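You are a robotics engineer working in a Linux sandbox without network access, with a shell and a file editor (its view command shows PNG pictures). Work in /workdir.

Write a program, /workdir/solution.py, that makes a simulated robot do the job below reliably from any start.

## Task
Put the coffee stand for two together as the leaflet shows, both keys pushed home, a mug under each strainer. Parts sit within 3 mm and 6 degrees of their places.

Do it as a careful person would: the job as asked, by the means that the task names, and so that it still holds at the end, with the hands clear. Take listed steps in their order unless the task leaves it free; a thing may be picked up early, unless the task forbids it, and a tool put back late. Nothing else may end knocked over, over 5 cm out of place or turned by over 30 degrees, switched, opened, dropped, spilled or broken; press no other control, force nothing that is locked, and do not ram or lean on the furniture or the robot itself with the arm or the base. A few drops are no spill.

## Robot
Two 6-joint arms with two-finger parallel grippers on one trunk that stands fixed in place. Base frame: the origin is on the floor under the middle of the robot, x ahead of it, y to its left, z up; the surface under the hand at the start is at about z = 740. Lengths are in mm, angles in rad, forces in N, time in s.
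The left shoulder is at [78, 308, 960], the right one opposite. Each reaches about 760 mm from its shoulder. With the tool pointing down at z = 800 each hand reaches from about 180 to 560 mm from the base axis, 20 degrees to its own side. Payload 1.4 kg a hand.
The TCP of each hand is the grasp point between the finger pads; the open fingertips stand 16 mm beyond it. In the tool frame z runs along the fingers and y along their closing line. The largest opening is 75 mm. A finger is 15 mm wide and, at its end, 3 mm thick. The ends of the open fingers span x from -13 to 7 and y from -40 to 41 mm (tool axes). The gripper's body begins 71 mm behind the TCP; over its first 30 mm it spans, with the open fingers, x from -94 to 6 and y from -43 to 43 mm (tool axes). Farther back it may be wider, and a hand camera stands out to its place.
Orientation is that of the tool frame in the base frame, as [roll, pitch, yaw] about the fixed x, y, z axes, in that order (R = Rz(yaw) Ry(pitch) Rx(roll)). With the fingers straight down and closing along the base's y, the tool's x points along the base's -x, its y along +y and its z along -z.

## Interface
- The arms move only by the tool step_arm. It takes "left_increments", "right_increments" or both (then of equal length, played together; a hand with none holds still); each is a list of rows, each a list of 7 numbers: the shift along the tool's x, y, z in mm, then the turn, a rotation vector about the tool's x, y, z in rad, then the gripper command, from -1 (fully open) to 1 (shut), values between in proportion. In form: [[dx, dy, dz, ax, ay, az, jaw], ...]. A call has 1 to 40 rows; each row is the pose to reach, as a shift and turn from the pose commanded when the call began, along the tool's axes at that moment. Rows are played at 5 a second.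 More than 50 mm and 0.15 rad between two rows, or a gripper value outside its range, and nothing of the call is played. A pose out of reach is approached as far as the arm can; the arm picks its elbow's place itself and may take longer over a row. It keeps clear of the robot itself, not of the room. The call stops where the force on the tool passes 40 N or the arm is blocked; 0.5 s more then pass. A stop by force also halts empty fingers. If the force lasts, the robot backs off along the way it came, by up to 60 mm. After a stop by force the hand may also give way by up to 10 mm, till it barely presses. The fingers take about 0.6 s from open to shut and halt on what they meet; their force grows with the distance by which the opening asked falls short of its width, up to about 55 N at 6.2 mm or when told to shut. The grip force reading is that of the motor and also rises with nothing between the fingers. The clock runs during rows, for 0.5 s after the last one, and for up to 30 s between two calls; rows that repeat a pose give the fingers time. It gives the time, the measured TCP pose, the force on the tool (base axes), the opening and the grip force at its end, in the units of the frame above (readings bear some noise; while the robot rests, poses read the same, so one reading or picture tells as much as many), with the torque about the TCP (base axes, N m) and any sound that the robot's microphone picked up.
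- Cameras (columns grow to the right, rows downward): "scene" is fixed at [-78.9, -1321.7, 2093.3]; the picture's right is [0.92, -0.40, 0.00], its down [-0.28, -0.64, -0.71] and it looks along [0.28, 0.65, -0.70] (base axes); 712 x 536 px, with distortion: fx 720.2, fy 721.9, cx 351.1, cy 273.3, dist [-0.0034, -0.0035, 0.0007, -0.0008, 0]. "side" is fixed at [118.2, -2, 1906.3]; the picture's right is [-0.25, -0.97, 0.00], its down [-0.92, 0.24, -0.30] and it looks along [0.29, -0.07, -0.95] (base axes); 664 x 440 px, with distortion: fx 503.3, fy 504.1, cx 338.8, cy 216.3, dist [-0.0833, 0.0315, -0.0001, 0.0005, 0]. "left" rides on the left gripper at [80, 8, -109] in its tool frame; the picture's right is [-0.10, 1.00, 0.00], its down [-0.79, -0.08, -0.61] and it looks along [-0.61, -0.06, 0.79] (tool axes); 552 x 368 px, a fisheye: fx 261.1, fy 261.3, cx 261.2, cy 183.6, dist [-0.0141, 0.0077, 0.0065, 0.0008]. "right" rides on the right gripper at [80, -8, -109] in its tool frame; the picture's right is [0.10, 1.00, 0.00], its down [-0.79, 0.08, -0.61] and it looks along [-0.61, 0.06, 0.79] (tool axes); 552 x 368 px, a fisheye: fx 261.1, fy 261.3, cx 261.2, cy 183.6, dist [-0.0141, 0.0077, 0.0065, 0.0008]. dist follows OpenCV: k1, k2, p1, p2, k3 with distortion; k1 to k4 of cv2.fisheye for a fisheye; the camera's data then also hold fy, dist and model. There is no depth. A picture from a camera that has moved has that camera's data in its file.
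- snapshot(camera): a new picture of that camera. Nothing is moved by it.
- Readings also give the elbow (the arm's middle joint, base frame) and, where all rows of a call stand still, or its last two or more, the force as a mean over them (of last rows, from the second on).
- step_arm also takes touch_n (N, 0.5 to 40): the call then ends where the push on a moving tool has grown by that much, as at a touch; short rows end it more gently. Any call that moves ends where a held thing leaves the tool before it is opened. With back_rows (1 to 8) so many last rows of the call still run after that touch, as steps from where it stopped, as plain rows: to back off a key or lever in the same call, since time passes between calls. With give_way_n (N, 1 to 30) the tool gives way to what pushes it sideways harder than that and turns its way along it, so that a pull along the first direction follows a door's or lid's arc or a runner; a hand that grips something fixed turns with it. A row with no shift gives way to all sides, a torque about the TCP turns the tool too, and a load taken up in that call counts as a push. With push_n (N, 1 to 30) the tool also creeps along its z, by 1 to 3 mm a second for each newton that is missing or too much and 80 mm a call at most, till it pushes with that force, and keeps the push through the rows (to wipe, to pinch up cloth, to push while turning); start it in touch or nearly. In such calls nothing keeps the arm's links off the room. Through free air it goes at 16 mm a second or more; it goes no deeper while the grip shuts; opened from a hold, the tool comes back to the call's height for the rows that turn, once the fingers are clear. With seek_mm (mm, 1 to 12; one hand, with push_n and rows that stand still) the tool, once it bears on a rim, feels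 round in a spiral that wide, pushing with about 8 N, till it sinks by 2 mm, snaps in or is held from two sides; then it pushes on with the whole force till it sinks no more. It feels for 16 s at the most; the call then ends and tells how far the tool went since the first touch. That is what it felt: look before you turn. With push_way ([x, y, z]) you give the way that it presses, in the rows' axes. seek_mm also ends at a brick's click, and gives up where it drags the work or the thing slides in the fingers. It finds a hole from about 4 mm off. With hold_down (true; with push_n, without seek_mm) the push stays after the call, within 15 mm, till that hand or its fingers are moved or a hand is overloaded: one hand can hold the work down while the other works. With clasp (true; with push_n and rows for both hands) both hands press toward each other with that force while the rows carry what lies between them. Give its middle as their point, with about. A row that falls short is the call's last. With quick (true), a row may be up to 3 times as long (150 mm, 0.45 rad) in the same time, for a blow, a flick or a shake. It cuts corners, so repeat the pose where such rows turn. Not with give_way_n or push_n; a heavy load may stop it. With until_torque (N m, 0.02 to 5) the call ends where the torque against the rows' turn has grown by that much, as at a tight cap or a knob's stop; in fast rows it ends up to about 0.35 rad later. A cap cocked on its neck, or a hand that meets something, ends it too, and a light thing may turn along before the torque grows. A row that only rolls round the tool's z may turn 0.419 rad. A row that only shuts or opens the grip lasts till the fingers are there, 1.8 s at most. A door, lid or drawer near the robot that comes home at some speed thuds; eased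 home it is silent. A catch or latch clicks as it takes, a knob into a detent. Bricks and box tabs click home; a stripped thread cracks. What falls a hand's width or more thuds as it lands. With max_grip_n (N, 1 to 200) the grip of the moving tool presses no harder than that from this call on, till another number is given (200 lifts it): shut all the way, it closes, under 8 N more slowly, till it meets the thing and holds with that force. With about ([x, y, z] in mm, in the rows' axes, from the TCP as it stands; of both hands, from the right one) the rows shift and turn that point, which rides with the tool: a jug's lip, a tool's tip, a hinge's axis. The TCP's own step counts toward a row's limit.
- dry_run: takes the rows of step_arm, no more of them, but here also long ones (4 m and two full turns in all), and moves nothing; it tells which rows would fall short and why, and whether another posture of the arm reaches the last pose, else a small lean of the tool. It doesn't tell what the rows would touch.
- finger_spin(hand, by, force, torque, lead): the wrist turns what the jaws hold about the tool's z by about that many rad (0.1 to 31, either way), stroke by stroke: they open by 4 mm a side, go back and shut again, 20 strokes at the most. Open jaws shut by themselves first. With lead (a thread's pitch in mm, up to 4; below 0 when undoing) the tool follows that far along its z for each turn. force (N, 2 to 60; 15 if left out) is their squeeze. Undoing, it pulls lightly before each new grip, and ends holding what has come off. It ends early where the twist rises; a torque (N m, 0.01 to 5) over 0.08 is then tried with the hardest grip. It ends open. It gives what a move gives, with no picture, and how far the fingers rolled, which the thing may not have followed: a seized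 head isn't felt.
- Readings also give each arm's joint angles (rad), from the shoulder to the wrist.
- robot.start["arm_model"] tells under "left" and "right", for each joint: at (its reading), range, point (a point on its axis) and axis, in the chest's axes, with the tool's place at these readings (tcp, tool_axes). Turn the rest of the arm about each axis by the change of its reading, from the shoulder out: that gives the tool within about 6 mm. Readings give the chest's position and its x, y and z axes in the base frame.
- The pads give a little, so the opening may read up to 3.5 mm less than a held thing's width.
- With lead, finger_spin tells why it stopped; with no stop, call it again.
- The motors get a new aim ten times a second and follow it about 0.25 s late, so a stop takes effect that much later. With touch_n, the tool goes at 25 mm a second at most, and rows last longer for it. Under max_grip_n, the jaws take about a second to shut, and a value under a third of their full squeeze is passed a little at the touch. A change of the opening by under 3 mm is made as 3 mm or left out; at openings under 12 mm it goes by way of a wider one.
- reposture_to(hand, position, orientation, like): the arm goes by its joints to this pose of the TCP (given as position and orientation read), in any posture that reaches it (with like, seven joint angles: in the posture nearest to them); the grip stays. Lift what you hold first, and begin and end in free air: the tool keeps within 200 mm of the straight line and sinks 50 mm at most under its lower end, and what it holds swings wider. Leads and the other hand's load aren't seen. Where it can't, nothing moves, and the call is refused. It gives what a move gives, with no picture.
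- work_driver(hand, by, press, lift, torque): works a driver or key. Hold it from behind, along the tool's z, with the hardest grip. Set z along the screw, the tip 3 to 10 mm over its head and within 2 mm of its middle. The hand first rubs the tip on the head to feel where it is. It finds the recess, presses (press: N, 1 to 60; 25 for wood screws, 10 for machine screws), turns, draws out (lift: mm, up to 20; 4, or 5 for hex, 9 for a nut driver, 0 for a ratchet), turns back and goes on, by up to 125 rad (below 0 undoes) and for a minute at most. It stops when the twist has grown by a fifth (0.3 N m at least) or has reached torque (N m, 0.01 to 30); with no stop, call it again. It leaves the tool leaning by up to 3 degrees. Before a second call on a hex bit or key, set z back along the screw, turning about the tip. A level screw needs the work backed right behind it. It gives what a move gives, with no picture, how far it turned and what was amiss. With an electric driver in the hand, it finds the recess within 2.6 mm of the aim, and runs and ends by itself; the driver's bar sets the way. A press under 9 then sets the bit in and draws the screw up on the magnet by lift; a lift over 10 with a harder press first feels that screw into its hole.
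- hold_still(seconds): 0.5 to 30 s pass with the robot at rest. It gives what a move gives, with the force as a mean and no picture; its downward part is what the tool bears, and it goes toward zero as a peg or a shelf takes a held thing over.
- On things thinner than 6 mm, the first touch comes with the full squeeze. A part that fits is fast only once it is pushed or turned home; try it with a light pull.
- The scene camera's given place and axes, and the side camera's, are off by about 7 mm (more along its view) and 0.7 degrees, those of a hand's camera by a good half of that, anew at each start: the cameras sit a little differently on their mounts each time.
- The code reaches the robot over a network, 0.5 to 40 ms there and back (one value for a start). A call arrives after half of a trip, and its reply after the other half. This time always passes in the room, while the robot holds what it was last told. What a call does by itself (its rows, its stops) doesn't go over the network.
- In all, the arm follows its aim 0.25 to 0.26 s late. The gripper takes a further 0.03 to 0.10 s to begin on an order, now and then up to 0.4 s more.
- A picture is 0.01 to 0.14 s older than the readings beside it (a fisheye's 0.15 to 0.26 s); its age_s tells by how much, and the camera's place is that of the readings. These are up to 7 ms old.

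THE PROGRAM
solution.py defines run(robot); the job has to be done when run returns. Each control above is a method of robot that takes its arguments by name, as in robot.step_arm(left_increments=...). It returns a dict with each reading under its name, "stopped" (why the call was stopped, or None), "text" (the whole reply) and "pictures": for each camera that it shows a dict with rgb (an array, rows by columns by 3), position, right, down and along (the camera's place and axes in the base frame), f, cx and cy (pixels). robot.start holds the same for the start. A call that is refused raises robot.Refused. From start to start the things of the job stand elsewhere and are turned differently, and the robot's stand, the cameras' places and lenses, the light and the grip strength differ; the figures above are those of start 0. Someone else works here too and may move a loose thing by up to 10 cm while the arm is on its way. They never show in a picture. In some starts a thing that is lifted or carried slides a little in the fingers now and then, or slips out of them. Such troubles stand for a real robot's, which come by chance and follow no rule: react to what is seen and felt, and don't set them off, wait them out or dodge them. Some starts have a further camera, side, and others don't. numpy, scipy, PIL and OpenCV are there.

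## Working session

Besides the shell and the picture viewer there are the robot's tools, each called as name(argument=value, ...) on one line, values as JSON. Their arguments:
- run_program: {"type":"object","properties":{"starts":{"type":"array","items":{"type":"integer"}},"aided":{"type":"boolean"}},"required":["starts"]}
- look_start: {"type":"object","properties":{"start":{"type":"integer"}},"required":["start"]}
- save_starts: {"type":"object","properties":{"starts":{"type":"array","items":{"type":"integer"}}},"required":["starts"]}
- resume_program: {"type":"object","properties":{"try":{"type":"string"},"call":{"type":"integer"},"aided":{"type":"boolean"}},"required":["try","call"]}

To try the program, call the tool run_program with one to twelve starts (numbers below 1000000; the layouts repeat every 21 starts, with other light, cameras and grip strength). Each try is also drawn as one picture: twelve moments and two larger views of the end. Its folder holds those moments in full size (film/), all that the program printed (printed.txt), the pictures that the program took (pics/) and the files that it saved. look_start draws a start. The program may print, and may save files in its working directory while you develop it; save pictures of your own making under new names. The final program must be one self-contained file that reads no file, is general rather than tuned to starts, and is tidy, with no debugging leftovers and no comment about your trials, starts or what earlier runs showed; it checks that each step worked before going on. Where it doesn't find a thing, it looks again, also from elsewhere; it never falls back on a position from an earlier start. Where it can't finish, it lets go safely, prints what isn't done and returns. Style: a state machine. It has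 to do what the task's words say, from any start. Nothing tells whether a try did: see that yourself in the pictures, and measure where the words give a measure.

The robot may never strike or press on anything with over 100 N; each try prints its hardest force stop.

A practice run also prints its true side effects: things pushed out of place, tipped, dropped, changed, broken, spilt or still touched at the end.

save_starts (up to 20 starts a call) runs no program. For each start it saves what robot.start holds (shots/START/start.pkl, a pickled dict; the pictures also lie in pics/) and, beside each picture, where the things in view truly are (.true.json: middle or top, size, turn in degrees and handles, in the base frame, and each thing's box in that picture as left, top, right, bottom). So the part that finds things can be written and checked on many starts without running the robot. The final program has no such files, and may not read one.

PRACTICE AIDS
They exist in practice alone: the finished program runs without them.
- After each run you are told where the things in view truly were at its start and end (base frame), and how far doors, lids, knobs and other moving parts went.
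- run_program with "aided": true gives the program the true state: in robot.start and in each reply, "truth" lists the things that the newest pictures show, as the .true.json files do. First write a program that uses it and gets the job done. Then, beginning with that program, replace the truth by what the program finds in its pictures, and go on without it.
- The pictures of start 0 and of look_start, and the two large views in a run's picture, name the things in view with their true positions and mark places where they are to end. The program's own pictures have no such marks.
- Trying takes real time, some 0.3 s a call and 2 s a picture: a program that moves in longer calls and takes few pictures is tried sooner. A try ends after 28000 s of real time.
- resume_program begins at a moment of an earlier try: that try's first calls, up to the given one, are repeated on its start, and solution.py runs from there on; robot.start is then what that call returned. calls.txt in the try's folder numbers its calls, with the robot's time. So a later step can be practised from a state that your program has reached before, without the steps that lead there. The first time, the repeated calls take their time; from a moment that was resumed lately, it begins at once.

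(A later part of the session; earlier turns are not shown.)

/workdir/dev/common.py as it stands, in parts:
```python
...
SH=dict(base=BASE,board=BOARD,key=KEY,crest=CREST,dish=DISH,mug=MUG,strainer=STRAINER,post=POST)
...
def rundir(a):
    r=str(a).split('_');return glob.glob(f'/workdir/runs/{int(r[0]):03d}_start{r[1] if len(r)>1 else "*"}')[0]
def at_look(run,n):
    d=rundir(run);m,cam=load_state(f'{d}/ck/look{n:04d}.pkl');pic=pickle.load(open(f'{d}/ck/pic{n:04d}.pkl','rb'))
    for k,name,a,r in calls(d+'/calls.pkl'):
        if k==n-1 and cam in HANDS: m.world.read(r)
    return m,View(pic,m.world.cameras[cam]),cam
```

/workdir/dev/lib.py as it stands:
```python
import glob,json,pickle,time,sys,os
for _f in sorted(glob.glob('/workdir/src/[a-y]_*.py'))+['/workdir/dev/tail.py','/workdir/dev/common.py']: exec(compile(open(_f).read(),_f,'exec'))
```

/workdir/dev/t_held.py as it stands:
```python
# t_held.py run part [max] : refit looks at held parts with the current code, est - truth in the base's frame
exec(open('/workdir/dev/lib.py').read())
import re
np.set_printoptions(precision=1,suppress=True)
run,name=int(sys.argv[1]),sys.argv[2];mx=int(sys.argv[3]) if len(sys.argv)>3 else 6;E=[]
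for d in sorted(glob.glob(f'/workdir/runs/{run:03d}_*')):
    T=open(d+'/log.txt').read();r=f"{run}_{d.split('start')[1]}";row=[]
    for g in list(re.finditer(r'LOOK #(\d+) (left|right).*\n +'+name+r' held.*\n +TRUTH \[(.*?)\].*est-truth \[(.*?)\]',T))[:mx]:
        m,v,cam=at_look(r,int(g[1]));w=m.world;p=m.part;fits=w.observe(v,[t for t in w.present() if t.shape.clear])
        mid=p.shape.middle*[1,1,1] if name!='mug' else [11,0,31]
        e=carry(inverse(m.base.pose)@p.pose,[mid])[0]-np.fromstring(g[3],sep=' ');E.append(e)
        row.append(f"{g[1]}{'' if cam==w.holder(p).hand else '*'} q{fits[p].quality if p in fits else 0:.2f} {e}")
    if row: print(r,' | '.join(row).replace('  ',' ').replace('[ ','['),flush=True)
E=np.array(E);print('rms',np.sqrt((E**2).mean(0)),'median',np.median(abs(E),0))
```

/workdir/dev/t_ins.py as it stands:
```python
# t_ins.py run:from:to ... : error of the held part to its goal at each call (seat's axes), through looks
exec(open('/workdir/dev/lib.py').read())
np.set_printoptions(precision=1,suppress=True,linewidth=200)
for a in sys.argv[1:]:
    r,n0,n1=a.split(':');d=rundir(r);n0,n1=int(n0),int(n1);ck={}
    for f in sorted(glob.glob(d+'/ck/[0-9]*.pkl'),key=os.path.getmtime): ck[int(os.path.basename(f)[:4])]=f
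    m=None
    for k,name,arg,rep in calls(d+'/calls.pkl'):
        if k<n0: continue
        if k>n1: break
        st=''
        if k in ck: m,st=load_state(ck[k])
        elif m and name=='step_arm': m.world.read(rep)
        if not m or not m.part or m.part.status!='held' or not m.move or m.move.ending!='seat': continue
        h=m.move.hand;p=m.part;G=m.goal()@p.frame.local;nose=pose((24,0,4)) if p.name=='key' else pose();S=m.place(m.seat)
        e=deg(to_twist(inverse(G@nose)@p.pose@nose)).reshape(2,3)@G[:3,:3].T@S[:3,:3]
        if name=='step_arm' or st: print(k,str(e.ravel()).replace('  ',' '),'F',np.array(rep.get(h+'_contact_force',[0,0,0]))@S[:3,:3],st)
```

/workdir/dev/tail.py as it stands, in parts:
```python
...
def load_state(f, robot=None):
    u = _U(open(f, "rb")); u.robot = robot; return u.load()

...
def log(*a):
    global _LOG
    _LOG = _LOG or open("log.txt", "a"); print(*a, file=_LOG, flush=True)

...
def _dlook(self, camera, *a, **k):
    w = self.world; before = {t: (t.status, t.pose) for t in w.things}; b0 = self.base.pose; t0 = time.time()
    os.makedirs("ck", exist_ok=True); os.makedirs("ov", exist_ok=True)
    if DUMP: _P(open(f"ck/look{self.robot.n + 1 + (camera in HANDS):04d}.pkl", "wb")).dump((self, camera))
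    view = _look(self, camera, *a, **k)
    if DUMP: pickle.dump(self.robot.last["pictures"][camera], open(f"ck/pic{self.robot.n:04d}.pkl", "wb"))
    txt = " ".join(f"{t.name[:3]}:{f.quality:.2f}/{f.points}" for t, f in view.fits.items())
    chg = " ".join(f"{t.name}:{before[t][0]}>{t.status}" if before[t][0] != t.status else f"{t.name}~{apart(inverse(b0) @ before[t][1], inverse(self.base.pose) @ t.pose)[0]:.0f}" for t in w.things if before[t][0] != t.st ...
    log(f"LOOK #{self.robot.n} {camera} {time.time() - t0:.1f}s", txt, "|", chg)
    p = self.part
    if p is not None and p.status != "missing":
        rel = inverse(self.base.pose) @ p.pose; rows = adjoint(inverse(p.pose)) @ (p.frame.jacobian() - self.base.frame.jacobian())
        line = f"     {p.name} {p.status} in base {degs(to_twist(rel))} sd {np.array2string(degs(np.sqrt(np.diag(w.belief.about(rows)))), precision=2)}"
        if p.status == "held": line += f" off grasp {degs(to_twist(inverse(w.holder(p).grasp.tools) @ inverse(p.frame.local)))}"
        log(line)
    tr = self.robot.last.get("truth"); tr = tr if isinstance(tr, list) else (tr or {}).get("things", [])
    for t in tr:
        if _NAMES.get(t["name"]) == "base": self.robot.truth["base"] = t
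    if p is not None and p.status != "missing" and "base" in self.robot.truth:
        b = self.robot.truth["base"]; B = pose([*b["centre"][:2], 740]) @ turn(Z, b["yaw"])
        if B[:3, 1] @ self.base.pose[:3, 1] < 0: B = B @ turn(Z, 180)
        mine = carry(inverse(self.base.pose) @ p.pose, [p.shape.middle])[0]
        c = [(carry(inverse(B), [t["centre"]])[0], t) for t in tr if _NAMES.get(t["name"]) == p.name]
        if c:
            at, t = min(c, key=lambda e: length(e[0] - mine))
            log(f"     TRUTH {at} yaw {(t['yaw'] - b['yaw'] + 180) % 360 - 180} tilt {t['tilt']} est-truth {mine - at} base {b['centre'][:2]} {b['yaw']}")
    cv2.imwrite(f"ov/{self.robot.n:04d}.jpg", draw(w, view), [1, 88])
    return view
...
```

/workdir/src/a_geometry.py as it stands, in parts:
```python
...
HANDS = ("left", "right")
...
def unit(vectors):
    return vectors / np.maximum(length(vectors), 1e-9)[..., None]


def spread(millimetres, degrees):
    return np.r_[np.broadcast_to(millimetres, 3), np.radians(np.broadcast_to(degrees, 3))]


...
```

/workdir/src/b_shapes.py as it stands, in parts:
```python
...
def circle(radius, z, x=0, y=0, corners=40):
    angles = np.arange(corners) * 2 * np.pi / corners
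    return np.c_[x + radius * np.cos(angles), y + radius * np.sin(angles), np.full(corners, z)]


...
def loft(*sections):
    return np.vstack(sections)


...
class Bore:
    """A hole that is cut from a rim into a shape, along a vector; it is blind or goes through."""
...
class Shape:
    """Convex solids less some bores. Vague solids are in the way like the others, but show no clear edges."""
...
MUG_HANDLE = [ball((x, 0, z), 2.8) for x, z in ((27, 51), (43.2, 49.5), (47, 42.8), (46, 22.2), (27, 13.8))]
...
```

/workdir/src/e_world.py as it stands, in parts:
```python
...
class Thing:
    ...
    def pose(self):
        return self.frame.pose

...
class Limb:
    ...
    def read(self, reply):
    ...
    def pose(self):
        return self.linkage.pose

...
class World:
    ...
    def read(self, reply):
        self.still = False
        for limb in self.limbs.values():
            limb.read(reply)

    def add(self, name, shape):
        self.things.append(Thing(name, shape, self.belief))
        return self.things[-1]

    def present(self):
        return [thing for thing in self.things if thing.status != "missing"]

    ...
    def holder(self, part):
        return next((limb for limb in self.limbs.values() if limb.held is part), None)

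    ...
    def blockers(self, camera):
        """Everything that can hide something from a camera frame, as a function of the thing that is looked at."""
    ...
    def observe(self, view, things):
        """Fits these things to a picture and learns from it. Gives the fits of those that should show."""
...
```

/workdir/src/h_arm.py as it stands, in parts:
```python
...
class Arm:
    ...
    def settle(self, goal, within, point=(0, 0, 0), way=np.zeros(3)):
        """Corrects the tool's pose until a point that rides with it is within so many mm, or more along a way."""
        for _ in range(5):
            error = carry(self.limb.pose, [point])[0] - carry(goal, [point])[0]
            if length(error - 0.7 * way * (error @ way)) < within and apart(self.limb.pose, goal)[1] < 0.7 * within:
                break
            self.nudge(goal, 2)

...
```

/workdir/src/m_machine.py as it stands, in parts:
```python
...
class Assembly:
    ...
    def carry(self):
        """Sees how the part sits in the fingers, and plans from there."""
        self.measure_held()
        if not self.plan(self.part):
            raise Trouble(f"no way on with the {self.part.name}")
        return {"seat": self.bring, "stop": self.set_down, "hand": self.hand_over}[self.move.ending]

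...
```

```bash
cd /workdir; export OMP_NUM_THREADS=1; cat dev/ed.py dev/lg.sh dev/zoom.py; W=190 dev/lg.sh 16_19 600 770 | head -70
```

```text
def sub(f,old,new,n=1):
    f='/workdir/src/'+[x for x in __import__('os').listdir('/workdir/src') if x.startswith(f)][0];s=open(f).read()
    assert s.count(old)>=1,('missing',f,old[:70]);assert n==0 or s.count(old)==n,('many',f,s.count(old),old[:70]);open(f,'w').write(s.replace(old,new))
def cut(f,a,b,new):
    f='/workdir/src/'+[x for x in __import__('os').listdir('/workdir/src') if x.startswith(f)][0];s=open(f).read()
    assert s.count(a)==1,('start',s.count(a),a);i=s.index(a);j=s.index(b,i+1) if b else len(s);open(f,'w').write(s[:i]+new+s[j:])
#!/bin/bash
# lg.sh run_start from to [all]
d=$(ls -d /workdir/runs/$(printf %03d ${1%_*})_start${1#*_}); awk -v a=$2 -v b=$3 -v all=$4 '{ if (match($0,/#[0-9]+/)) n=substr($0,RSTART+1,RLENGTH-1)+0; if (n>=a && n<=b && (all || $0 !~ /^  #/)) print }' $d/log.txt | sed -E 's/ +/ /g; s/\[ /[/g; s/ \]/]/g' | cut -c1-${W:-200}
# zoom.py cols size run:n[,n][:part] ... -> tmp/a.png ; refits with the current code
exec(open('/workdir/dev/lib.py').read())
cols,S=int(sys.argv[1]),int(sys.argv[2]);ims=[]
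for a in sys.argv[3:]:
    r,ns,*nm=a.split(':')
    for n in ns.split(','):
        m,v,cam=at_look(r,int(n));w=m.world
        fits=w.observe(v,[t for t in w.present() if t.shape.clear])
        p=max([t for t in fits if t.name==nm[0]],key=lambda t:fits[t].points) if nm else m.part
        C=inverse(v.frame.pose);e=visible_edges(v,p.shape,C@p.pose,w.blockers(v.frame)(p),3);u,nr,_=v.project(e,C@p.pose)
        off,fd=v.nearest_edges(u,nr,1.0)
        c=(u.max(0)+u.min(0))/2;h=np.ptp(u,axis=0).max()/2+12;k=S/(2*h)
        M=np.array([[k,0,S/2-k*c[0]],[0,k,S/2-k*c[1]]])
        im=cv2.warpAffine(np.ascontiguousarray((255*(v.rgb/np.percentile(v.rgb,98)).clip(0,1)**.6).astype('uint8')[...,::-1]),M,(S,S),flags=cv2.INTER_CUBIC)
        if not os.environ.get('RAW'):
          for x,f in zip(u,fd): cv2.circle(im,tuple(np.round((M@np.r_[x,1])*16).astype(int)),16,(0,255,0) if f>.45 else (255,0,255),-1,cv2.LINE_AA,4)
        cv2.putText(im,f'{r}:{n} q{fits[p].quality:.2f}' if p in fits else 'nofit',(4,16),0,.55,(0,255,255),1);ims.append(im)
sheet(ims,cols)
LOOK #605 right 1.9s boa:0.63/500 bas:0.79/302 dis:0.71/232 pos:0.77/118 pos:0.67/97 mug:0.53/44 cre:0.79/38 | 
 dish held in base [55. 0.7 29.8 0.3 -0.5 45.1] sd [0.36 0.26 0.54 0.5 0.56 1.29] off grasp [-1.3 -0.1 -0.1 -0.1 -0.5 -0.8]
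 TRUTH [55. 0. 37.] yaw -34.0 tilt 1 est-truth [-0. 0.7 0.8] base [445.0, 0.0] -90.0
STATE #605 t=572 real=769 line_up dish
LOOK #611 right 2.0s boa:0.64/510 bas:0.81/299 dis:0.66/233 pos:0.77/118 pos:0.74/95 mug:0.61/59 cre:0.80/32 dis:0.90/18 | 
 dish held in base [55.6 -0.5 39.6 -0.1 0.6 44.6] sd [0.36 0.25 0.53 0.5 0.58 1.25] off grasp [-1.4 -0.1 -0. -0.2 -0.2 -1.2]
 TRUTH [55. -1. 47.] yaw -34.0 tilt 0 est-truth [0.7 0.6 0.6] base [445.0, 0.0] -90.0
STATE #611 t=576 real=776 insert dish
LOOK #630 right 2.1s boa:0.64/487 bas:0.77/306 dis:0.71/232 pos:0.77/121 pos:0.71/96 mug:0.60/46 cre:0.79/38 | 
 dish held in base [56.5 0.7 29.1 -0. -0. 45.3] sd [0.36 0.26 0.53 0.49 0.56 1.23] off grasp [-1.2 -0.1 -0.2 0.1 -0.1 -0.9]
 TRUTH [56. 0. 36.] yaw -34.0 tilt 1 est-truth [0.5 0.7 1.1] base [445.0, 0.0] -90.0
STATE #630 t=590 real=793 release dish
STATE #637 t=596 real=798 check dish
LOOK #639 right 1.6s boa:0.65/530 bas:0.78/273 dis:0.83/171 pos:0.71/115 mug:0.59/91 pos:0.71/89 dis:0.91/63 cre:0.80/33 | 
 dish fitted in base [56.5 0.7 29.7 1.1 0.3 45.2] sd [0.43 0.35 0.73 0.93 0.91 1.65]
 TRUTH [56. 1. 36.] yaw -34.0 tilt 0 est-truth [0.6 -0.4 1.7] base [445.0, 0.0] -90.0
LOOK #643 right 1.6s boa:0.73/442 bas:0.75/354 dis:0.78/192 lea:0.60/206 dis:0.76/179 mug:0.71/149 mug:0.59/78 pos:0.71/54 str:0.49/23 pos:0.81/21 str:0.37/23 | 
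 dish fitted in base [56.2 0.2 28.4 -0.1 0.3 45.6] sd [0.26 0.24 0.27 0.3 0.27 1.47]
 TRUTH [56. 1. 36.] yaw -34.0 tilt 0 est-truth [0.2 -0.8 0.4] base [445.0, 0.0] -90.0
STATE #643 t=604 real=805 choose dish
LOOK #645 side 1.5s boa:0.73/203 lea:0.87/176 bas:0.87/114 pos:0.78/64 pos:0.73/63 mug:0.70/48 mug:0.72/47 str:0.80/44 str:0.82/42 dis:0.87/36 dis:0.88/30 cre:0.83/19 key:0.76/13 | 
 dish fitted in base [56.2 0.2 28.4 -0.1 0.3 45.6] sd [0.25 0.24 0.27 0.3 0.27 1.47]
 TRUTH [56. 1. 36.] yaw -34.0 tilt 0 est-truth [0.2 -0.8 0.4] base [445.0, 0.0] -90.0
PLAN mug 12.4s right w56 tcp[1.3 0.3 37.2] z[-0.48 -0.13 -0.87] > seat [448. -60.9 772.1] cost 1.6
STATE #645 t=609 real=821 fetch mug
LOOK #649 right 2.1s mug:0.70/224 bas:0.64/166 lea:0.59/159 boa:0.67/125 mug:0.57/104 dis:0.69/77 pos:0.55/75 dis:0.58/60 pos:0.71/22 | 
 mug loose in base [223.4 -79. 1. -0.3 0.1 -40.4] sd [0.27 0.43 0.19 0.11 0.13 0.22]
 TRUTH [231. -87. 31.] yaw -41.0 tilt 0 est-truth [0.6 1.2 1.] base [445.0, 0.0] -90.0
STATE #663 t=639 real=842 carry mug
LOOK #665 right 2.4s mug:0.65/281 lea:0.62/160 mug:0.65/146 boa:0.61/88 dis:0.60/62 bas:0.47/54 pos:0.59/17 pos:0.78/9 | 
 mug held in base [223.1 -78.3 25.6 -0.2 1.7 -41.3] sd [0.63 0.57 0.43 0.25 0.25 0.27] off grasp [0.4 -0.1 0.7 -0.4 1.8 -0.8]
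 TRUTH [232. -86. 55.] yaw -41.0 tilt 0 est-truth [-0. 0.4 1.3] base [445.0, 0.0] -90.0
PLAN mug 0.0s right w56 tcp[1.2 0.5 36.4] z[-0.45 -0.13 -0.88] > seat [448.1 -60.9 772.1] cost 0.8
STATE #665 t=640 real=844 bring mug
LOOK #671 right 2.4s bas:0.69/405 mug:0.67/283 pos:0.73/140 mug:0.63/134 boa:0.79/137 dis:0.74/136 dis:0.78/120 pos:0.71/95 cre:0.84/39 lea:0.73/25 | 
 mug held in base [55. 0.7 58.8 0.2 -0.6 -90.3] sd [0.47 0.31 0.33 0.24 0.24 0.26] off grasp [1.3 0.1 -1. -1.1 1.4 -0.9]
 TRUTH [56. -13. 90.] yaw -89.0 tilt 2 est-truth [-1.3 3.2 -0.2] base [445.0, 0.0] -90.0
LOOK #674 left 3.2s boa:0.66/426 bas:0.72/186 dis:0.76/176 mug:0.45/111 dis:0.60/81 mug:0.76/22 lea:0.77/19 | 
 mug held in base [55.8 -1. 59.8 -0.1 -0.8 -89.9] sd [0.29 0.31 0.25 0.24 0.21 0.25] off grasp [0.6 0.4 0.5 -0.8 1.1 -0.6]
 TRUTH [56. -13. 90.] yaw -89.0 tilt 2 est-truth [-0.4 1.7 0.9] base [445.0, 0.0] -90.0
STATE #674 t=653 real=862 line_up mug
LOOK #678 right 2.6s bas:0.66/418 mug:0.66/277 pos:0.74/140 dis:0.75/136 mug:0.67/130 boa:0.77/124 dis:0.73/122 pos:0.69/95 cre:0.83/39 lea:0.77/23 | 
 mug held in base [55.4 1.2 51.7 0.7 -0.4 -90.1] sd [0.43 0.28 0.3 0.24 0.23 0.25] off grasp [1.2 0.1 -0.8 -1.3 1.1 -0.5]
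 TRUTH [56. -13. 83.] yaw -89.0 tilt 1 est-truth [-1. 3.4 -0.3] base [445.0, 0.0] -90.0
LOOK #679 left 2.0s boa:0.68/416 bas:0.70/181 dis:0.78/174 mug:0.43/111 dis:0.64/81 mug:0.76/24 lea:0.76/18 | 
 mug held in base [55.4 1.2 51.7 0.7 -0.4 -90.2] sd [0.43 0.28 0.3 0.24 0.23 0.25] off grasp [1.2 0.1 -0.8 -1.3 1.1 -0.5]
 TRUTH [56. -13. 83.] yaw -89.0 tilt 1 est-truth [-1. 3.4 -0.3] base [445.0, 0.0] -90.0
STATE #679 t=656 real=870 insert mug
LOOK #706 right 2.6s bas:0.64/445 mug:0.62/239 pos:0.77/140 dis:0.71/138 mug:0.62/120 dis:0.67/103 boa:0.78/91 pos:0.65/83 cre:0.85/39 lea:0.77/15 | 
 mug held in base [55.4 2.5 32. 0.8 0.4 -90.5] sd [0.54 0.3 0.31 0.26 0.26 0.27] off grasp [2.1 -0. -1.7 -1.7 1.5 -0.7]
 TRUTH [57. -13. 64.] yaw -89.0 tilt 1 est-truth [-1.8 4.4 -1.2] base [445.0, 0.0] -90.0
LOOK #707 left 2.5s boa:0.66/432 bas:0.70/178 dis:0.83/166 dis:0.76/78 mug:0.33/71 mug:0.81/28 lea:0.75/19 | 
 mug held in base [55.4 2.5 32. 0.8 0.4 -90.5] sd [0.54 0.3 0.31 0.26 0.26 0.27] off grasp [2.1 -0. -1.7 -1.7 1.5 -0.7]
 TRUTH [57. -13. 64.] yaw -89.0 tilt 1 est-truth [-1.8 4.4 -1.2] base [445.0, 0.0] -90.0
STATE #707 t=677 real=896 line_up mug
LOOK #714 right 2.2s bas:0.65/412 mug:0.63/272 pos:0.74/139 dis:0.72/134 mug:0.63/128 boa:0.78/124 dis:0.42/127 pos:0.68/93 cre:0.84/38 lea:0.66/24 | 
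 mug held in base [54.9 -1.1 50.1 -0.8 -0.1 -90.4] sd [0.45 0.29 0.31 0.24 0.24 0.25] off grasp [1.9 0.1 -2.2 -1.7 0.9 -1.2]
 TRUTH [57. -16. 82.] yaw -89.0 tilt 2 est-truth [-2. 4.5 -0.8] base [445.0, 0.0] -90.0
LOOK #715 left 2.0s boa:0.66/430 bas:0.75/185 dis:0.81/166 mug:0.36/104 dis:0.64/85 mug:0.80/31 lea:0.76/20 | 
 mug held in base [54.9 -1.1 50.1 -0.8 -0.1 -90.5] sd [0.45 0.29 0.31 0.24 0.24 0.25] off grasp [1.9 0.1 -2.2 -1.7 0.9 -1.2]
 TRUTH [57. -16. 82.] yaw -89.0 tilt 2 est-truth [-2. 4.5 -0.8] base [445.0, 0.0] -90.0
STATE #715 t=683 real=906 insert mug
LOOK #740 right 2.5s bas:0.64/443 mug:0.62/225 pos:0.76/140 dis:0.69/138 mug:0.62/118 dis:0.66/103 boa:0.78/90 pos:0.64/81 cre:0.82/38 lea:0.78/19 | 
 mug held in base [55.2 4.4 31.3 0.6 0.9 -91.1] sd [0.53 0.31 0.31 0.25 0.28 0.28] off grasp [2.9 0.2 -3.1 -2.1 1.5 -2.]
 TRUTH [57. -12. 63.] yaw -88.0 tilt 1 est-truth [-1.9 5.2 -0.9] base [445.0, 0.0] -90.0
LOOK #741 left 1.9s boa:0.66/429 bas:0.75/179 dis:0.82/167 dis:0.73/68 mug:0.29/67 mug:0.84/28 lea:0.75/20 | 
 mug held in base [55.2 4.3 31.3 0.6 0.9 -91.1] sd [0.53 0.31 0.31 0.25 0.28 0.28] off grasp [2.9 0.2 -3.1 -2.1 1.5 -2.]
 TRUTH [57. -12. 63.] yaw -88.0 tilt 1 est-truth [-1.9 5.2 -0.9] base [445.0, 0.0] -90.0
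STATE #741 t=702 real=930 line_up mug
LOOK #747 right 2.2s bas:0.66/413 mug:0.61/269 pos:0.75/138 dis:0.72/135 mug:0.66/130 boa:0.79/124 dis:0.52/113 pos:0.68/88 cre:0.84/38 lea:0.74/30 | 
```

```bash
cd /workdir; export OMP_NUM_THREADS=1; python3 dev/zoom.py 2 560 16_19:671,674,706,707
```

```text
Traceback (most recent call last):
  File "/workdir/dev/zoom.py", line 7, in <module>
    m,v,cam=at_look(r,int(n));w=m.world
            ~~~~~~~^^^^^^^^^^
  File "/workdir/dev/common.py", line 73, in at_look
    d=rundir(run);m,cam=load_state(f'{d}/ck/look{n:04d}.pkl');pic=pickle.load(open(f'{d}/ck/pic{n:04d}.pkl','rb'))
                        ~~~~~~~~~~^^^^^^^^^^^^^^^^^^^^^^^^^^^
  File "/workdir/dev/tail.py", line 25, in load_state
    u = _U(open(f, "rb")); u.robot = robot; return u.load()
           ~~~~^^^^^^^^^
FileNotFoundError: [Errno 2] No such file or directory: '/workdir/runs/016_start19/ck/look0707.pkl'
```

View /workdir/tmp/a.png

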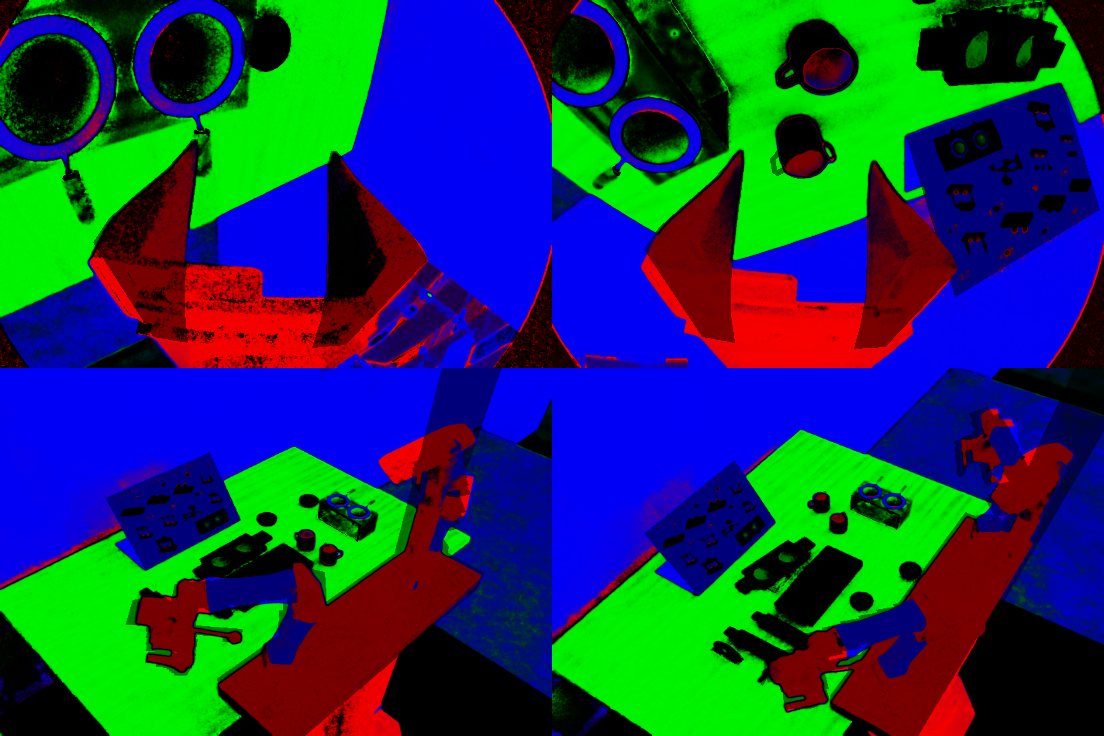

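```bash
cd /workdir; export OMP_NUM_THREADS=1
python3 - <<'E'
s=open('dev/common.py').read()
s=s.replace("d=rundir(run);m,cam=load_state(f'{d}/ck/look{n:04d}.pkl');","d=rundir(run);m,cam=load_state(next(f for f in (f'{d}/ck/look{n:04d}.pkl',f'{d}/ck/look{n+1:04d}.pkl') if os.path.exists(f)));")
open('dev/common.py','w').write(s)
s=open('dev/tail.py').read()
s=s.replace("self.robot.n + 1 + (camera in HANDS)","self.robot.n + 1 + (camera in HANDS and not w.still)")
open('dev/tail.py','w').write(s)
E
python3 dev/zoom.py 2 520 16_19:671,674,706,707
```

```text
Traceback (most recent call last):
  File "/workdir/dev/zoom.py", line 7, in <module>
    m,v,cam=at_look(r,int(n));w=m.world
            ~~~~~~~^^^^^^^^^^
  File "/workdir/dev/common.py", line 75, in at_look
    if k==n-1 and cam in HANDS: m.world.read(r)
                                ~~~~~~~~~~~~^^^
  File "/workdir/src/e_world.py", line 85, in read
    limb.read(reply)
    ~~~~~~~~~^^^^^^^
  File "/workdir/src/e_world.py", line 40, in read
    axes = Rotation.from_euler("xyz", reply[self.hand + "_orientation"]).as_matrix()
                                      ~~~~~^^^^^^^^^^^^^^^^^^^^^^^^^^^^
KeyError: 'left_orientation'
```

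View /workdir/tmp/a.png

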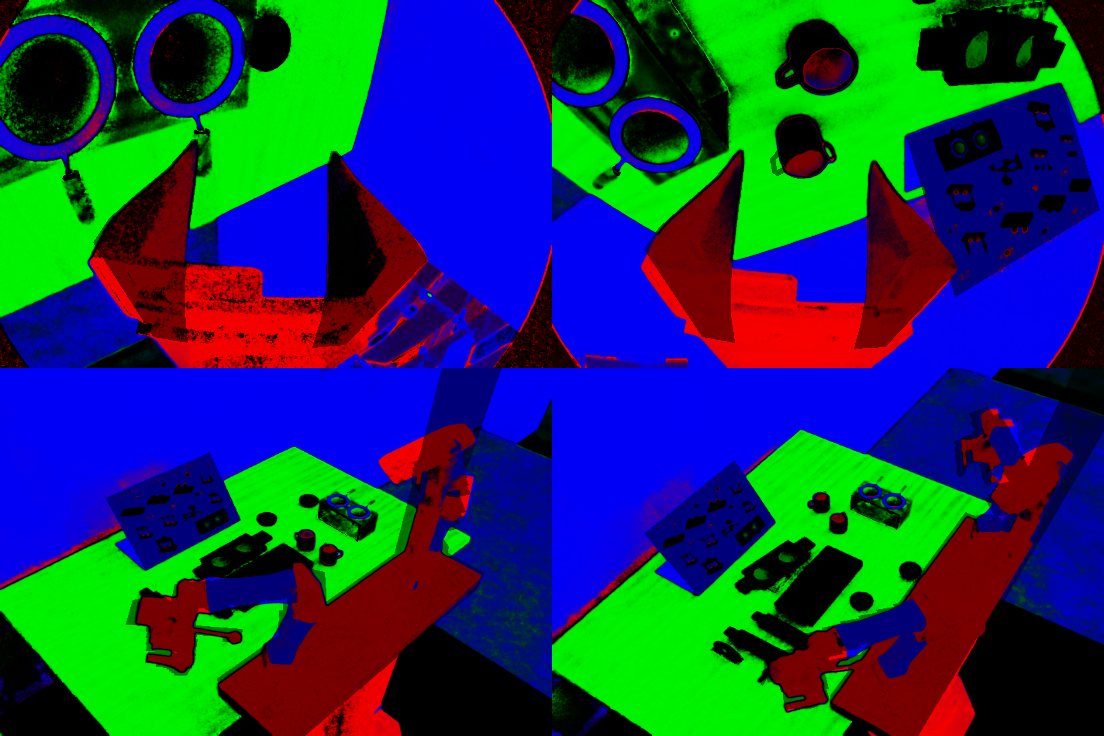

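```bash
cd /workdir; export OMP_NUM_THREADS=1
sed -i "s/if k==n-1 and cam in HANDS: m.world.read(r)/if k==n-1 and cam in HANDS and name=='step_arm': m.world.read(r)/" dev/common.py
rm tmp/a.png; python3 dev/zoom.py 2 520 16_19:671,674,706,707
```

```text
(no output)
```

View /workdir/tmp/a.png

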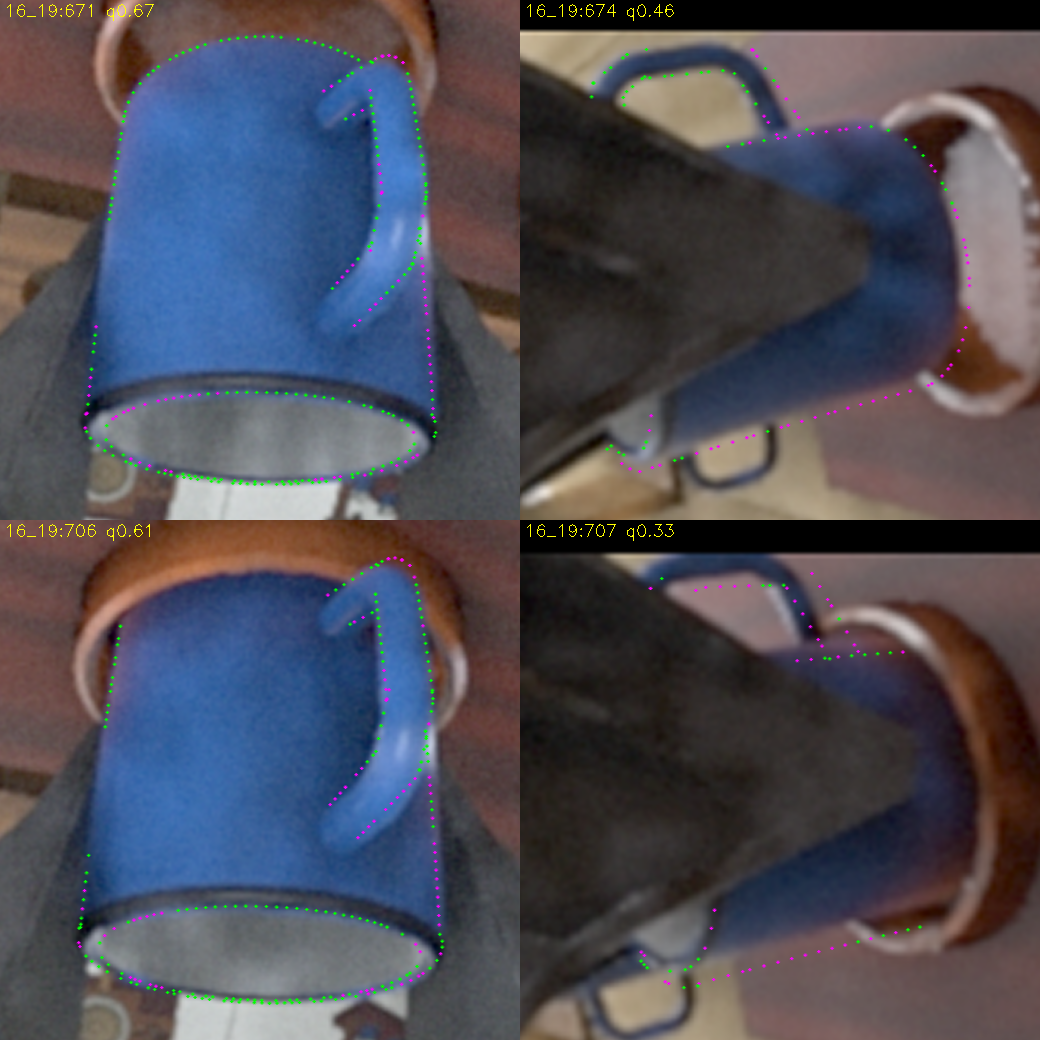

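```bash
cd /workdir; export OMP_NUM_THREADS=1; python3 - <<'E'
import json,glob,collections
c=collections.defaultdict(set)
for f in glob.glob('shots/*/pics/*.true.json'):
    for t in json.load(open(f))['things']: c[t['name']].add(str(t.get('size')))
for k,v in c.items(): print(k,v)
E
grep -h -A1 "^STATE.*carry mug" runs/016_*/log.txt | grep -o "g[0-9.]* [0-9.]*" | tr '\n' ';'; echo;  grep -h -A1 "^STATE.*carry post" runs/016_*/log.txt | grep -o "g[0-9.]* [0-9.]*" | tr '\n' ';'; echo; grep -h -A1 "^STATE.*carry dish" runs/016_*/log.txt | grep -o "g[0-9.]* [0-9.]*" | tr '\n' ';'; python3 dev/t_held.py 16 mug 5
```

```text
stand post {'[18.0, 50.0, 234.0]'}
wooden key {'[48.0, 18.0, 20.0]'}
drip dish {'[70.0, 70.0, 16.0]'}
blue enamel mug {'[78.0, 56.0, 62.0]'}
strainer cone {'[84.0, 128.0, 90.0]'}
top board {'[316.0, 110.0, 14.0]'}
painted crest {'[80.0, 8.0, 64.0]'}
stand base {'[310.0, 140.0, 33.0]'}
g55.1 60.4;g54.8 59.9;g52.9 51.8;g54.4 51.9;g55.1 52.1;g54.7 52.1;g54.5 51.5;g54.0 51.4;g53.9 50.9;g55.0 54.0;g55.0 53.8;g55.0 53.7;g55.0 53.5;g55.0 53.9;g55.0 49.6;g55.0 49.8;g55.1 57.4;g5.8 56.4;g54.7 57.3;
g49.3 60.0;g49.6 59.5;g49.3 59.4;g49.3 60.1;g49.5 53.7;g49.5 54.1;g49.5 53.9;g49.3 51.8;g49.3 52.4;g49.6 50.8;g49.4 50.7;g49.5 50.9;g49.5 53.5;g49.5 53.0;g49.5 53.2;g49.6 51.9;g49.4 52.2;g49.6 51.7;g49.4 52.9;g49.4 53.1;g49.4 52.8;g49.5 51.9;g49.5 52.0;g17.5 51.8;g49.6 54.2;g49.3 55.4;g49.6 54.7;g49.6 54.7;g49.7 50.2;g49.5 49.8;g49.5 49.8;g49.6 56.9;g49.6 57.4;g49.6 56.8;
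g67.3 60.4;g67.3 59.6;g67.3 59.6;g68.1 60.0;g67.9 58.8;g0.0 45.8;g67.0 59.7;g67.3 52.3;g69.1 52.1;g68.8 52.0;g69.2 51.8;g69.2 51.7;g69.2 51.9;g67.1 51.4;g69.4 54.2;g69.2 53.5;g69.4 54.0;g67.1 53.9;g69.4 54.4;g69.4 53.6;g69.4 54.1;g69.1 53.5;g69.0 50.3;g69.0 49.9;g69.2 50.3;g67.3 57.0;g67.0 56.8;g69.4 57.4;16_1 622 q0.65 [0.2 -0.2 0.9] | 627 q0.64 [0.4 -0.5 0.7] | 630* q0.52 [-1.2 -0.2 0.5] | 634 q0.65 [-0.6 -0.7 0.7] | 635* q0.53 [-0.8 -0.2 0.7]
16_12 250 q0.73 [2.1 1.8 1.5] | 254 q0.74 [-1.  1.7 1.4] | 257* q0.78 [-0.3 1.2 1.3] | 261 q0.70 [-1.4 1.7 0.7] | 262* q0.75 [-0.5 0.9 1.3]
16_16 385 q0.75 [-1. -0.3 1.2] | 389 q0.74 [-3.2 1.6 0.1] | 392* q0.49 [-1.5 0.2 1.2] | 396 q0.76 [-2.5 1.1 0.5] | 397* q0.57 [-1.4 0.8 1.2]
16_19 665 q0.65 [0.2 0.2 1.3] | 671 q0.67 [-1.4 3.1 -0.3] | 674* q0.44 [-1.2 2.7 -0.3] | 678 q0.66 [-0.9 2.7 -0.1] | 679* q0.43 [-1.  3.1 -0.3]
16_8 249 q0.72 [-1.7 0.4 0.9] | 254 q0.87 [2. -0.1 -0.6] | 258* q0.79 [1.3 0.1 1.1] | 262 q0.86 [2. -0.4 0.4] | 263* q0.77 [2.4 -0.1 1.1]
16_9 344 q0.72 [-0. -0.2 0.8] | 348 q0.70 [-0.4 1.7 -1.2] | 352* q0.72 [0.3 0.7 -0.2] | 359 q0.72 [0.2 1.6 -0.9] | 360* q0.74 [0.2 1.2 0.2]
rms [1.4 1.4 0.9] median [1.  0.7 0.8]
```

```bash
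cd /workdir; export OMP_NUM_THREADS=1; rm -rf src_bak3; cp -r src src_bak3
cat > dev/t_bias.py <<'E'
# t_bias.py run part : free fit of a held part by own camera; error along the line of sight against truth
exec(open('/workdir/dev/lib.py').read())
import re
run,name=int(sys.argv[1]),sys.argv[2]
def mk(r,rb,bead,h0=0):
    return Shape("blue", [loft(circle(rb, h0), circle(r, 60)), loft(*map(circle, (bead-.3, bead, bead-.4, bead-1.3), (59.8, 60.6, 61.4, 62))),*map(loft, MUG_HANDLE, MUG_HANDLE[1:])],[Bore(circle(25, 62), (0, 0, -59), through=False)])
V=[mk(28,28,28.4),mk(27.5,27.5,28),mk(27.5,26.8,28.2),mk(27,27,28),mk(27.6,27.6,28.4,1)] if name=='mug' else [SH[name]]
E=[]
for d in sorted(glob.glob(f'/workdir/runs/{run:03d}_*')):
    T=open(d+'/log.txt').read();r=f"{run}_{d.split('start')[1]}"
    for g in list(re.finditer(r'LOOK #(\d+) (left|right).*\n +'+name+r' held.*\n +TRUTH \[(.*?)\].*est-truth \[(.*?)\]',T))[1:12:2]:
        m,v,cam=at_look(r,int(g[1]));w=m.world;p=m.part;w.observe(v,[t for t in w.present() if t.shape.clear and t is not p]);row=[]
        mid=p.shape.middle if name!='mug' else [11,0,31]
        for sh in V:
            P,f=settle(v,sh,p.pose,spread(3,2),w.blockers(v.frame)(p));c=carry(P,[mid])[0]
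            e=c-carry(m.base.pose,[np.fromstring(g[3],sep=' ')])[0];s=unit(c-v.frame.pose[:3,3]);row+=[e@s,f.quality]
        E.append([cam==w.holder(p).hand]+row)
E=np.array(E)
for own in (1,0):
    e=E[E[:,0]==own,1:];print(own,len(e),'mean',e.mean(0),'sd',e.std(0)[::2])
E
python3 dev/t_bias.py 16 mug & python3 dev/t_bias.py 16 dish; wait
```

```text
1 34 mean [-1.58  0.7 ] sd [1.26]
0 0 mean [nan nan] sd [nan]
1 34 mean [ 1.41  0.71  0.15  0.69 -0.03  0.68 -0.09  0.67 -0.09  0.71] sd [1.54 2.28 2.4  2.41 1.89]
0 2 mean [-0.31  0.72  0.38  0.7  -0.17  0.69 -0.02  0.68 -1.66  0.66] sd [0.06 0.42 0.17 0.15 0.07]/workdir/dev/t_bias.py:20: RuntimeWarning: Mean of empty slice.
  e=E[E[:,0]==own,1:];print(own,len(e),'mean',e.mean(0),'sd',e.std(0)[::2])
numpy/_core/_methods.py:136: RuntimeWarning: invalid value encountered in divide
  ret = um.true_divide(
numpy/_core/_methods.py:222: RuntimeWarning: Degrees of freedom <= 0 for slice
  ret = _var(a, axis=axis, dtype=dtype, out=out, ddof=ddof,
numpy/_core/_methods.py:180: RuntimeWarning: invalid value encountered in divide
  arrmean = um.true_divide(arrmean, div, out=arrmean,
numpy/_core/_methods.py:211: RuntimeWarning: invalid value encountered in divide
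  ret = um.true_divide(
```

```bash
cd /workdir; export OMP_NUM_THREADS=1; for s in 7 9 1; do d=runs/016_start$s; n=$(grep -m1 "STATE.*bring key" $d/log.txt | grep -o "#[0-9]*" | tr -d '#'); echo "== $s"; W=130 dev/lg.sh 16_$s $n 9999 | grep -E "^STATE|TRUTH|TROUBLE|PLAN" | sed -E 's/ real=[0-9]+//; s/ base \[.*//; s/ t=[0-9]+//' | tr '\n' '|' | cut -c1-2300; echo; done
```

```text
== 7
 TRUTH [-179. -115. 34.] yaw -179.0 tilt 0 est-truth [0.8 -0.9 -0.6]|PLAN key 0.0s left w18 tcp[-5.8 -0.6 18.3] z[-0.64 -0. -0.77] > seat [440.7 -45. 963.2] cost 1.8|STATE #487 bring key| TRUTH [171. 1. 240.] yaw -179.0 tilt 1 est-truth [2.2 -0.9 -0.3]| TRUTH [171. 1. 240.] yaw -179.0 tilt 1 est-truth [-0.9 -0.7 1.]|STATE #496 line_up key| TRUTH [162. 1. 234.] yaw -180.0 tilt 1 est-truth [0.1 -0.3 -0.]| TRUTH [162. 1. 234.] yaw -180.0 tilt 1 est-truth [0.1 -0.2 0.2]|STATE #501 insert key| TRUTH [143. 0. 233.] yaw -180.0 tilt 1 est-truth [-1.3 0.3 0.1]| TRUTH [143. 0. 233.] yaw -180.0 tilt 1 est-truth [-0.9 0.4 0.1]|STATE #519 release key|STATE #526 drive key| TRUTH [142. 0. 232.] yaw -180.0 tilt 0 est-truth [-0.6 0.5 0.4]|

== 9
 TRUTH [-285. -150. 34.] yaw -151.0 tilt 1 est-truth [-0.4 -0.3 0.4]|PLAN key 0.0s left w18 tcp[-7.9 -0.1 17.6] z[-0.72 0. -0.7] > seat [443.6 -91. 962.5] cost 1.9|STATE #1065 bring key| TRUTH [172. -2. 238.] yaw -180.0 tilt 0 est-truth [-1.2 0.5 0.3]| TRUTH [172. -2. 239.] yaw -180.0 tilt 0 est-truth [-0.9 0.1 -0.4]|STATE #1075 line_up key| TRUTH [162. 1. 236.] yaw 179.0 tilt 3 est-truth [-0. -0.3 -0.8]| TRUTH [162. 1. 236.] yaw 179.0 tilt 3 est-truth [-0.3 -0.3 -0.4]|STATE #1080 insert key| TRUTH [143. 0. 234.] yaw -180.0 tilt 2 est-truth [-0.8 0.6 -0.5]| TRUTH [143. 0. 234.] yaw -180.0 tilt 2 est-truth [-0.9 0.6 -0.1]|STATE #1092 release key|STATE #1099 drive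 key| TRUTH [143. 0. 232.] yaw 176.0 tilt 0 est-truth [-0.6 0.2 0.5]|

== 1
 TRUTH [-268. -163. 33.] yaw 54.0 tilt 0 est-truth [-0.7 0.7 0.6]|PLAN key 0.0s left w18 tcp[-18.8 -0.1 20.7] z[0.1 0. -1.] > seat [441.9 191.3 962.8] cost 3.1|STATE #1360 bring key| TRUTH [-170. -1. 239.] yaw 1.0 tilt 0 est-truth [1.4 1.2 -0.6]| TRUTH [-170. -1. 239.] yaw 1.0 tilt 0 est-truth [0.1 0.8 0.4]|STATE #1368 line_up key| TRUTH [-162. 0. 237.] yaw 1.0 tilt 0 est-truth [0.7 0.1 0.3]| TRUTH [-162. 0. 237.] yaw 1.0 tilt 0 est-truth [0.7 -0.1 0.2]|STATE #1373 insert key|STATE #1394 line_up key| TRUTH [-162. -1. 235.] yaw 1.0 tilt 1 est-truth [0.3 0.7 0.4]| TRUTH [-162. -1. 235.] yaw 1.0 tilt 1 est-truth [0.5 0.4 0.]|STATE #1400 insert key|STATE #1413 line_up key| TRUTH [-163. -1. 236.] yaw 1.0 tilt 1 est-truth [1.2 1. 0.]| TRUTH [-163. -1. 236.] yaw 1.0 tilt 1 est-truth [0.7 0.7 0.4]|STATE #1420 insert key|STATE #1438 line_up key|
```

```bash
cd /workdir; W=170 dev/lg.sh 16_7 526 999 all | grep -v "^ key\|^LOOK" | head -24; W=170 dev/lg.sh 16_9 1099 9999 all | grep -v "^ key\|^LOOK" | head -26; python3 dev/t_ins.py 16_1:1373:1440 | awk 'NR%2==1' | head -34
```

```text
 #526 575.6 l n2 d[-0.6 0.3 -17.2] p[447. -16.6 1029.4] F[-1. 1.4 -0.8] g36.1 0.0 
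STATE #526 t=576 real=768 drive key
 #527 579.6 r n16 d[115. -433.3 -123.8] p[205.2 -481.8 1012.8] F[2. -0.4 0.2] g75.0 0.1 
 #528 583.8 l n18 d[-35. -44.8 16.1] p[403.6 -50.5 1038.5] F[2.6 -1.4 2.4] g36.1 0.1 
 #529 585.3 l n3 d[0. 0. 0.] p[402.9 -50.4 1039.5] F[-0.3 1.2 -0.4] g75.0 0.0 
 #530 586.0 l n1 d[0. 0. 0.] p[402.9 -50.5 1039.5] F[-0.6 1.5 -0.9] g75.0 0.1 
 TRUTH [142. 0. 232.] yaw -180.0 tilt 0 est-truth [-0.6 0.5 0.4] base [445.0, 100.0] -90.0
 #532 587.3 l n1 d[1.8 -2.1 0.4] p[401.7 -52. 1040.1] F[0.7 -1. 0.7] g75.0 0.0 
 #533 588.0 l n1 d[0.2 0.1 10.6] p[407.2 -53.2 1033.4] F[-2.6 3.2 -1.6] g75.0 0.0 
 #534 588.8 l n1 d[1. 0.5 12.8] p[416.3 -52. 1021.2] F[0. 0. 0.6] g75.0 0.1 
 #535 589.5 l n1 d[0.6 -0.6 9.9] p[421.5 -52.9 1014.5] F[-0.1 -0.5 1.9] g75.0 0.1 
 #536 590.2 l n1 d[0.1 0.1 6.4] p[425.4 -53.5 1009.3] F[-0.7 -0.4 0.5] g75.0 0.0 
 #537 590.9 l n1 d[-0.1 0.4 6.8] p[429. -53.3 1002.2] F[3.6 -6.3 3.6] g75.0 0.1 
 #538 591.7 l n1 d[-1.4 0.3 6.1] p[435.7 -52.7 1000.] F[-0.8 0. 1.4] g75.0 0.0 
 #539 592.4 l n1 d[1.2 -0.2 6.6] p[438.2 -52.6 993.6] F[-2.2 1.2 -0.5] g75.0 0.0 
 #540 600.5 l n14 d[0. 17.5 0.] p[441.4 -43.4 993.7] F[1.6 -2.8 1.2] g43.7 54.7 
Traceback (most recent call last):
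 File "solution.py", line 2263, in run
 else: Assembly(Spy(robot)).run()
 ~~~~~~~~~~~~~~~~~~~~~~~~^^
 File "solution.py", line 1693, in run
 state = self.enter(state)
 File "solution.py", line 2246, in _denter
 try: return _enter(self, state)
STATE #1099 t=1152 real=1493 drive key
 #1100 1155.8 r n15 d[-234.9 -279.5 -147.6] p[203.7 -484.9 1016.4] F[0.7 0.4 -1.5] g75.1 0.1 
 #1101 1160.2 l n19 d[-33. -53. 27.6] p[395.3 -102.4 1033.6] F[1.6 -1.9 1.] g36.0 0.0 
 #1102 1161.6 l n3 d[0. 0. 0.] p[395.1 -102.2 1035.3] F[-0.8 2.7 -0.3] g75.1 0.2 
 #1103 1162.3 l n1 d[0. 0. 0.] p[395.1 -102.2 1035.3] F[0.9 2.8 -0.7] g75.1 0.0 
 TRUTH [143. 0. 232.] yaw 176.0 tilt 0 est-truth [-0.6 0.2 0.5] base [445.0, 50.0] -90.0
 #1105 1163.8 l n1 d[2.4 -0.6 -2.4] p[391. -103.6 1031.4] F[5.4 -9.5 4.1] g75.1 0.0 
 #1106 1164.5 l n1 d[0.2 -0.1 10.4] p[396.9 -104.5 1029.8] F[-1.8 2.6 -0.7] g75.1 0.1 
 #1107 1165.3 l n1 d[0.4 0.8 13.] p[407.6 -102.6 1020.3] F[-2.3 2.6 -0.8] g75.1 0.1 
 #1108 1166.0 l n1 d[-0.7 -0.7 10.] p[415.7 -103.8 1013.8] F[-1.7 4.7 -2.1] g75.1 0.1 
 #1109 1166.8 l n1 d[0.2 -0.1 6.4] p[420.6 -103.1 1010.3] F[-4.8 6.8 -3.1] g75.1 0.1 
 #1110 1167.5 l n1 d[0.3 -0.6 6.6] p[425.2 -104.2 1006.8] F[-2.3 1.5 -1.] g75.1 0.0 
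 #1111 1168.3 l n1 d[0.4 0.1 7.1] p[430.6 -104.8 999.4] F[2.5 -4.5 0.8] g75.1 0.0 
 #1112 1169.0 l n1 d[-1.3 0.4 5.3] p[436. -104.8 998.4] F[-1.5 4.3 -1.5] g75.1 0.1 
 #1113 1172.4 l n14 d[0. 17.5 0.] p[436.2 -88.5 993.7] F[2.3 -2.2 -0.2] g47.3 56.7 
Traceback (most recent call last):
 File "solution.py", line 2263, in run
 else: Assembly(Spy(robot)).run()
 ~~~~~~~~~~~~~~~~~~~~~~~~^^
 File "solution.py", line 1693, in run
 state = self.enter(state)
 File "solution.py", line 2246, in _denter
 try: return _enter(self, state)
 ~~~~~~^^^^^^^^^^^^^
 File "solution.py", line 1700, in enter
1373 [-17.8 -0.3  2.8  0.7 -0.2  0.2] F [0. 0. 0.] insert
1375 [-15.4 -0.4 -1.  -0.5  0.1 -0.3] F [-2.5 -7.6 -3.8] 
1377 [-15.5 -0.  -1.6 -0.1  0.1 -0.1] F [-2.5 -5.9 -2.7] 
1379 [-15.2  0.2  0.4  0.1  0.2 -0.1] F [-1.5  2.   0.8] 
1381 [-14.9  0.2  0.5  0.  0.1  0.3] F [-1.4 -0.6 -0.6] 
1383 [-14.4  0.4  0.4 -0.  0.3  0.4] F [-1.1  2.5  2.3] 
1385 [-12.8  1.4 -0.6  0.3  0.2  0.3] F [-2.1  2.6  0.6] 
1387 [-12.2  1.5 -0.4  0.2  0.6  0.2] F [-2.4 -1.6 -1.1] 
1389 [-11.1  1.2 -0.6  0.2  0.5  0.1] F [-3.9  0.4 -0.8] 
1391 [-9.2 1.7 -1.  0.3 0.4 0.2] F [-5.1 -0.8 -1.1] 
1393 [-6.8 0.8 -0.3 -0.1 0.5 0.2] F [-6.1 -0.9 -1.9] 
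1395 [-19.3 -1.6  0.7  0.  -0.3  0.3] F [-0.3  2.1  1.6] 
1397 [-19.3 -1.2  1.6 -0.2 -0.2 -0.1] F [0.6 1.4 0.7] 
1400 [-17.9 -1.  0.7  0.1 -0.1 -0.2] F [0. 0. 0.] insert
1402 [-13.5  0.6  1.  0.1  0.1  0.3] F [-1.8 -2.  -0.3] 
1404 [-13.7 -0.1  0.5 -0.1  0.2 -0.2] F [-0.7 -2.3 -1.1] 
1406 [-10.5 -0.7 -0.2 -0.3 -0.1 -0.2] F [-1.2 -3.6 -2. ] 
1408 [-8.7 -0.5 0.3 -0.2 0.4 0.1] F [-1.3  3.2  1.1] 
1410 [-7.3 -0.1 -1.2 -0.1 0.5 0.2] F [-3.2  4.2  1.1] 
1412 [-6.4 1.5 -0.8 0.2 1.2 0.6] F [-2.8  0.7 -0.4] 
1414 [-9.8 1.1 -1.7 -0.3 0.3 0.2] F [0.4 2.2 0.4] 
1416 [-18.2 -1.8  0.9 -0.2 -0.2 -0.1] F [-0.  -1.4 -0.7] 
1418 [-18.6 -0.5  1.8 -0.  -0.1 -0.1] F [-0.6 -1.2 -1.1] 
1421 [-16.1 -0.4  1.9  0.1 -0.2  0.1] F [-1.5 -3.1 -1.2] 
1423 [-16.4  0.3  1.1  0.2 -0.2  0.1] F [0.7 0.4 1.3] 
1425 [-14.7 -0.4 -0.7  0.2  0.  0. ] F [-1.1  0.8  2.4] 
1427 [-12.8 -1.5 -0.9 -0.5  0.1 -0. ] F [-0.5 -2.7 -1.3] 
1429 [-13.1 -0.2 -2.  -0.3  0.2 -0. ] F [ 0.3 -0.4 -1.2] 
1431 [-11.9  0.3  0.4 -0.1  0.2  0. ] F [-0.8 -1.7 -2.2] 
1433 [-8.7 0.2 -1.5 0.1 -0.  0.1] F [-0.8  0.2  0.3] 
1435 [-8.9 0.5 -0.1 0.  1.1 0.1] F [-3.6 -5.4 -3.9] 
1437 [-7.6 1.6 -0.4 0.2 0.9 0.3] F [-4.7 -3.2 -3. ] 
```

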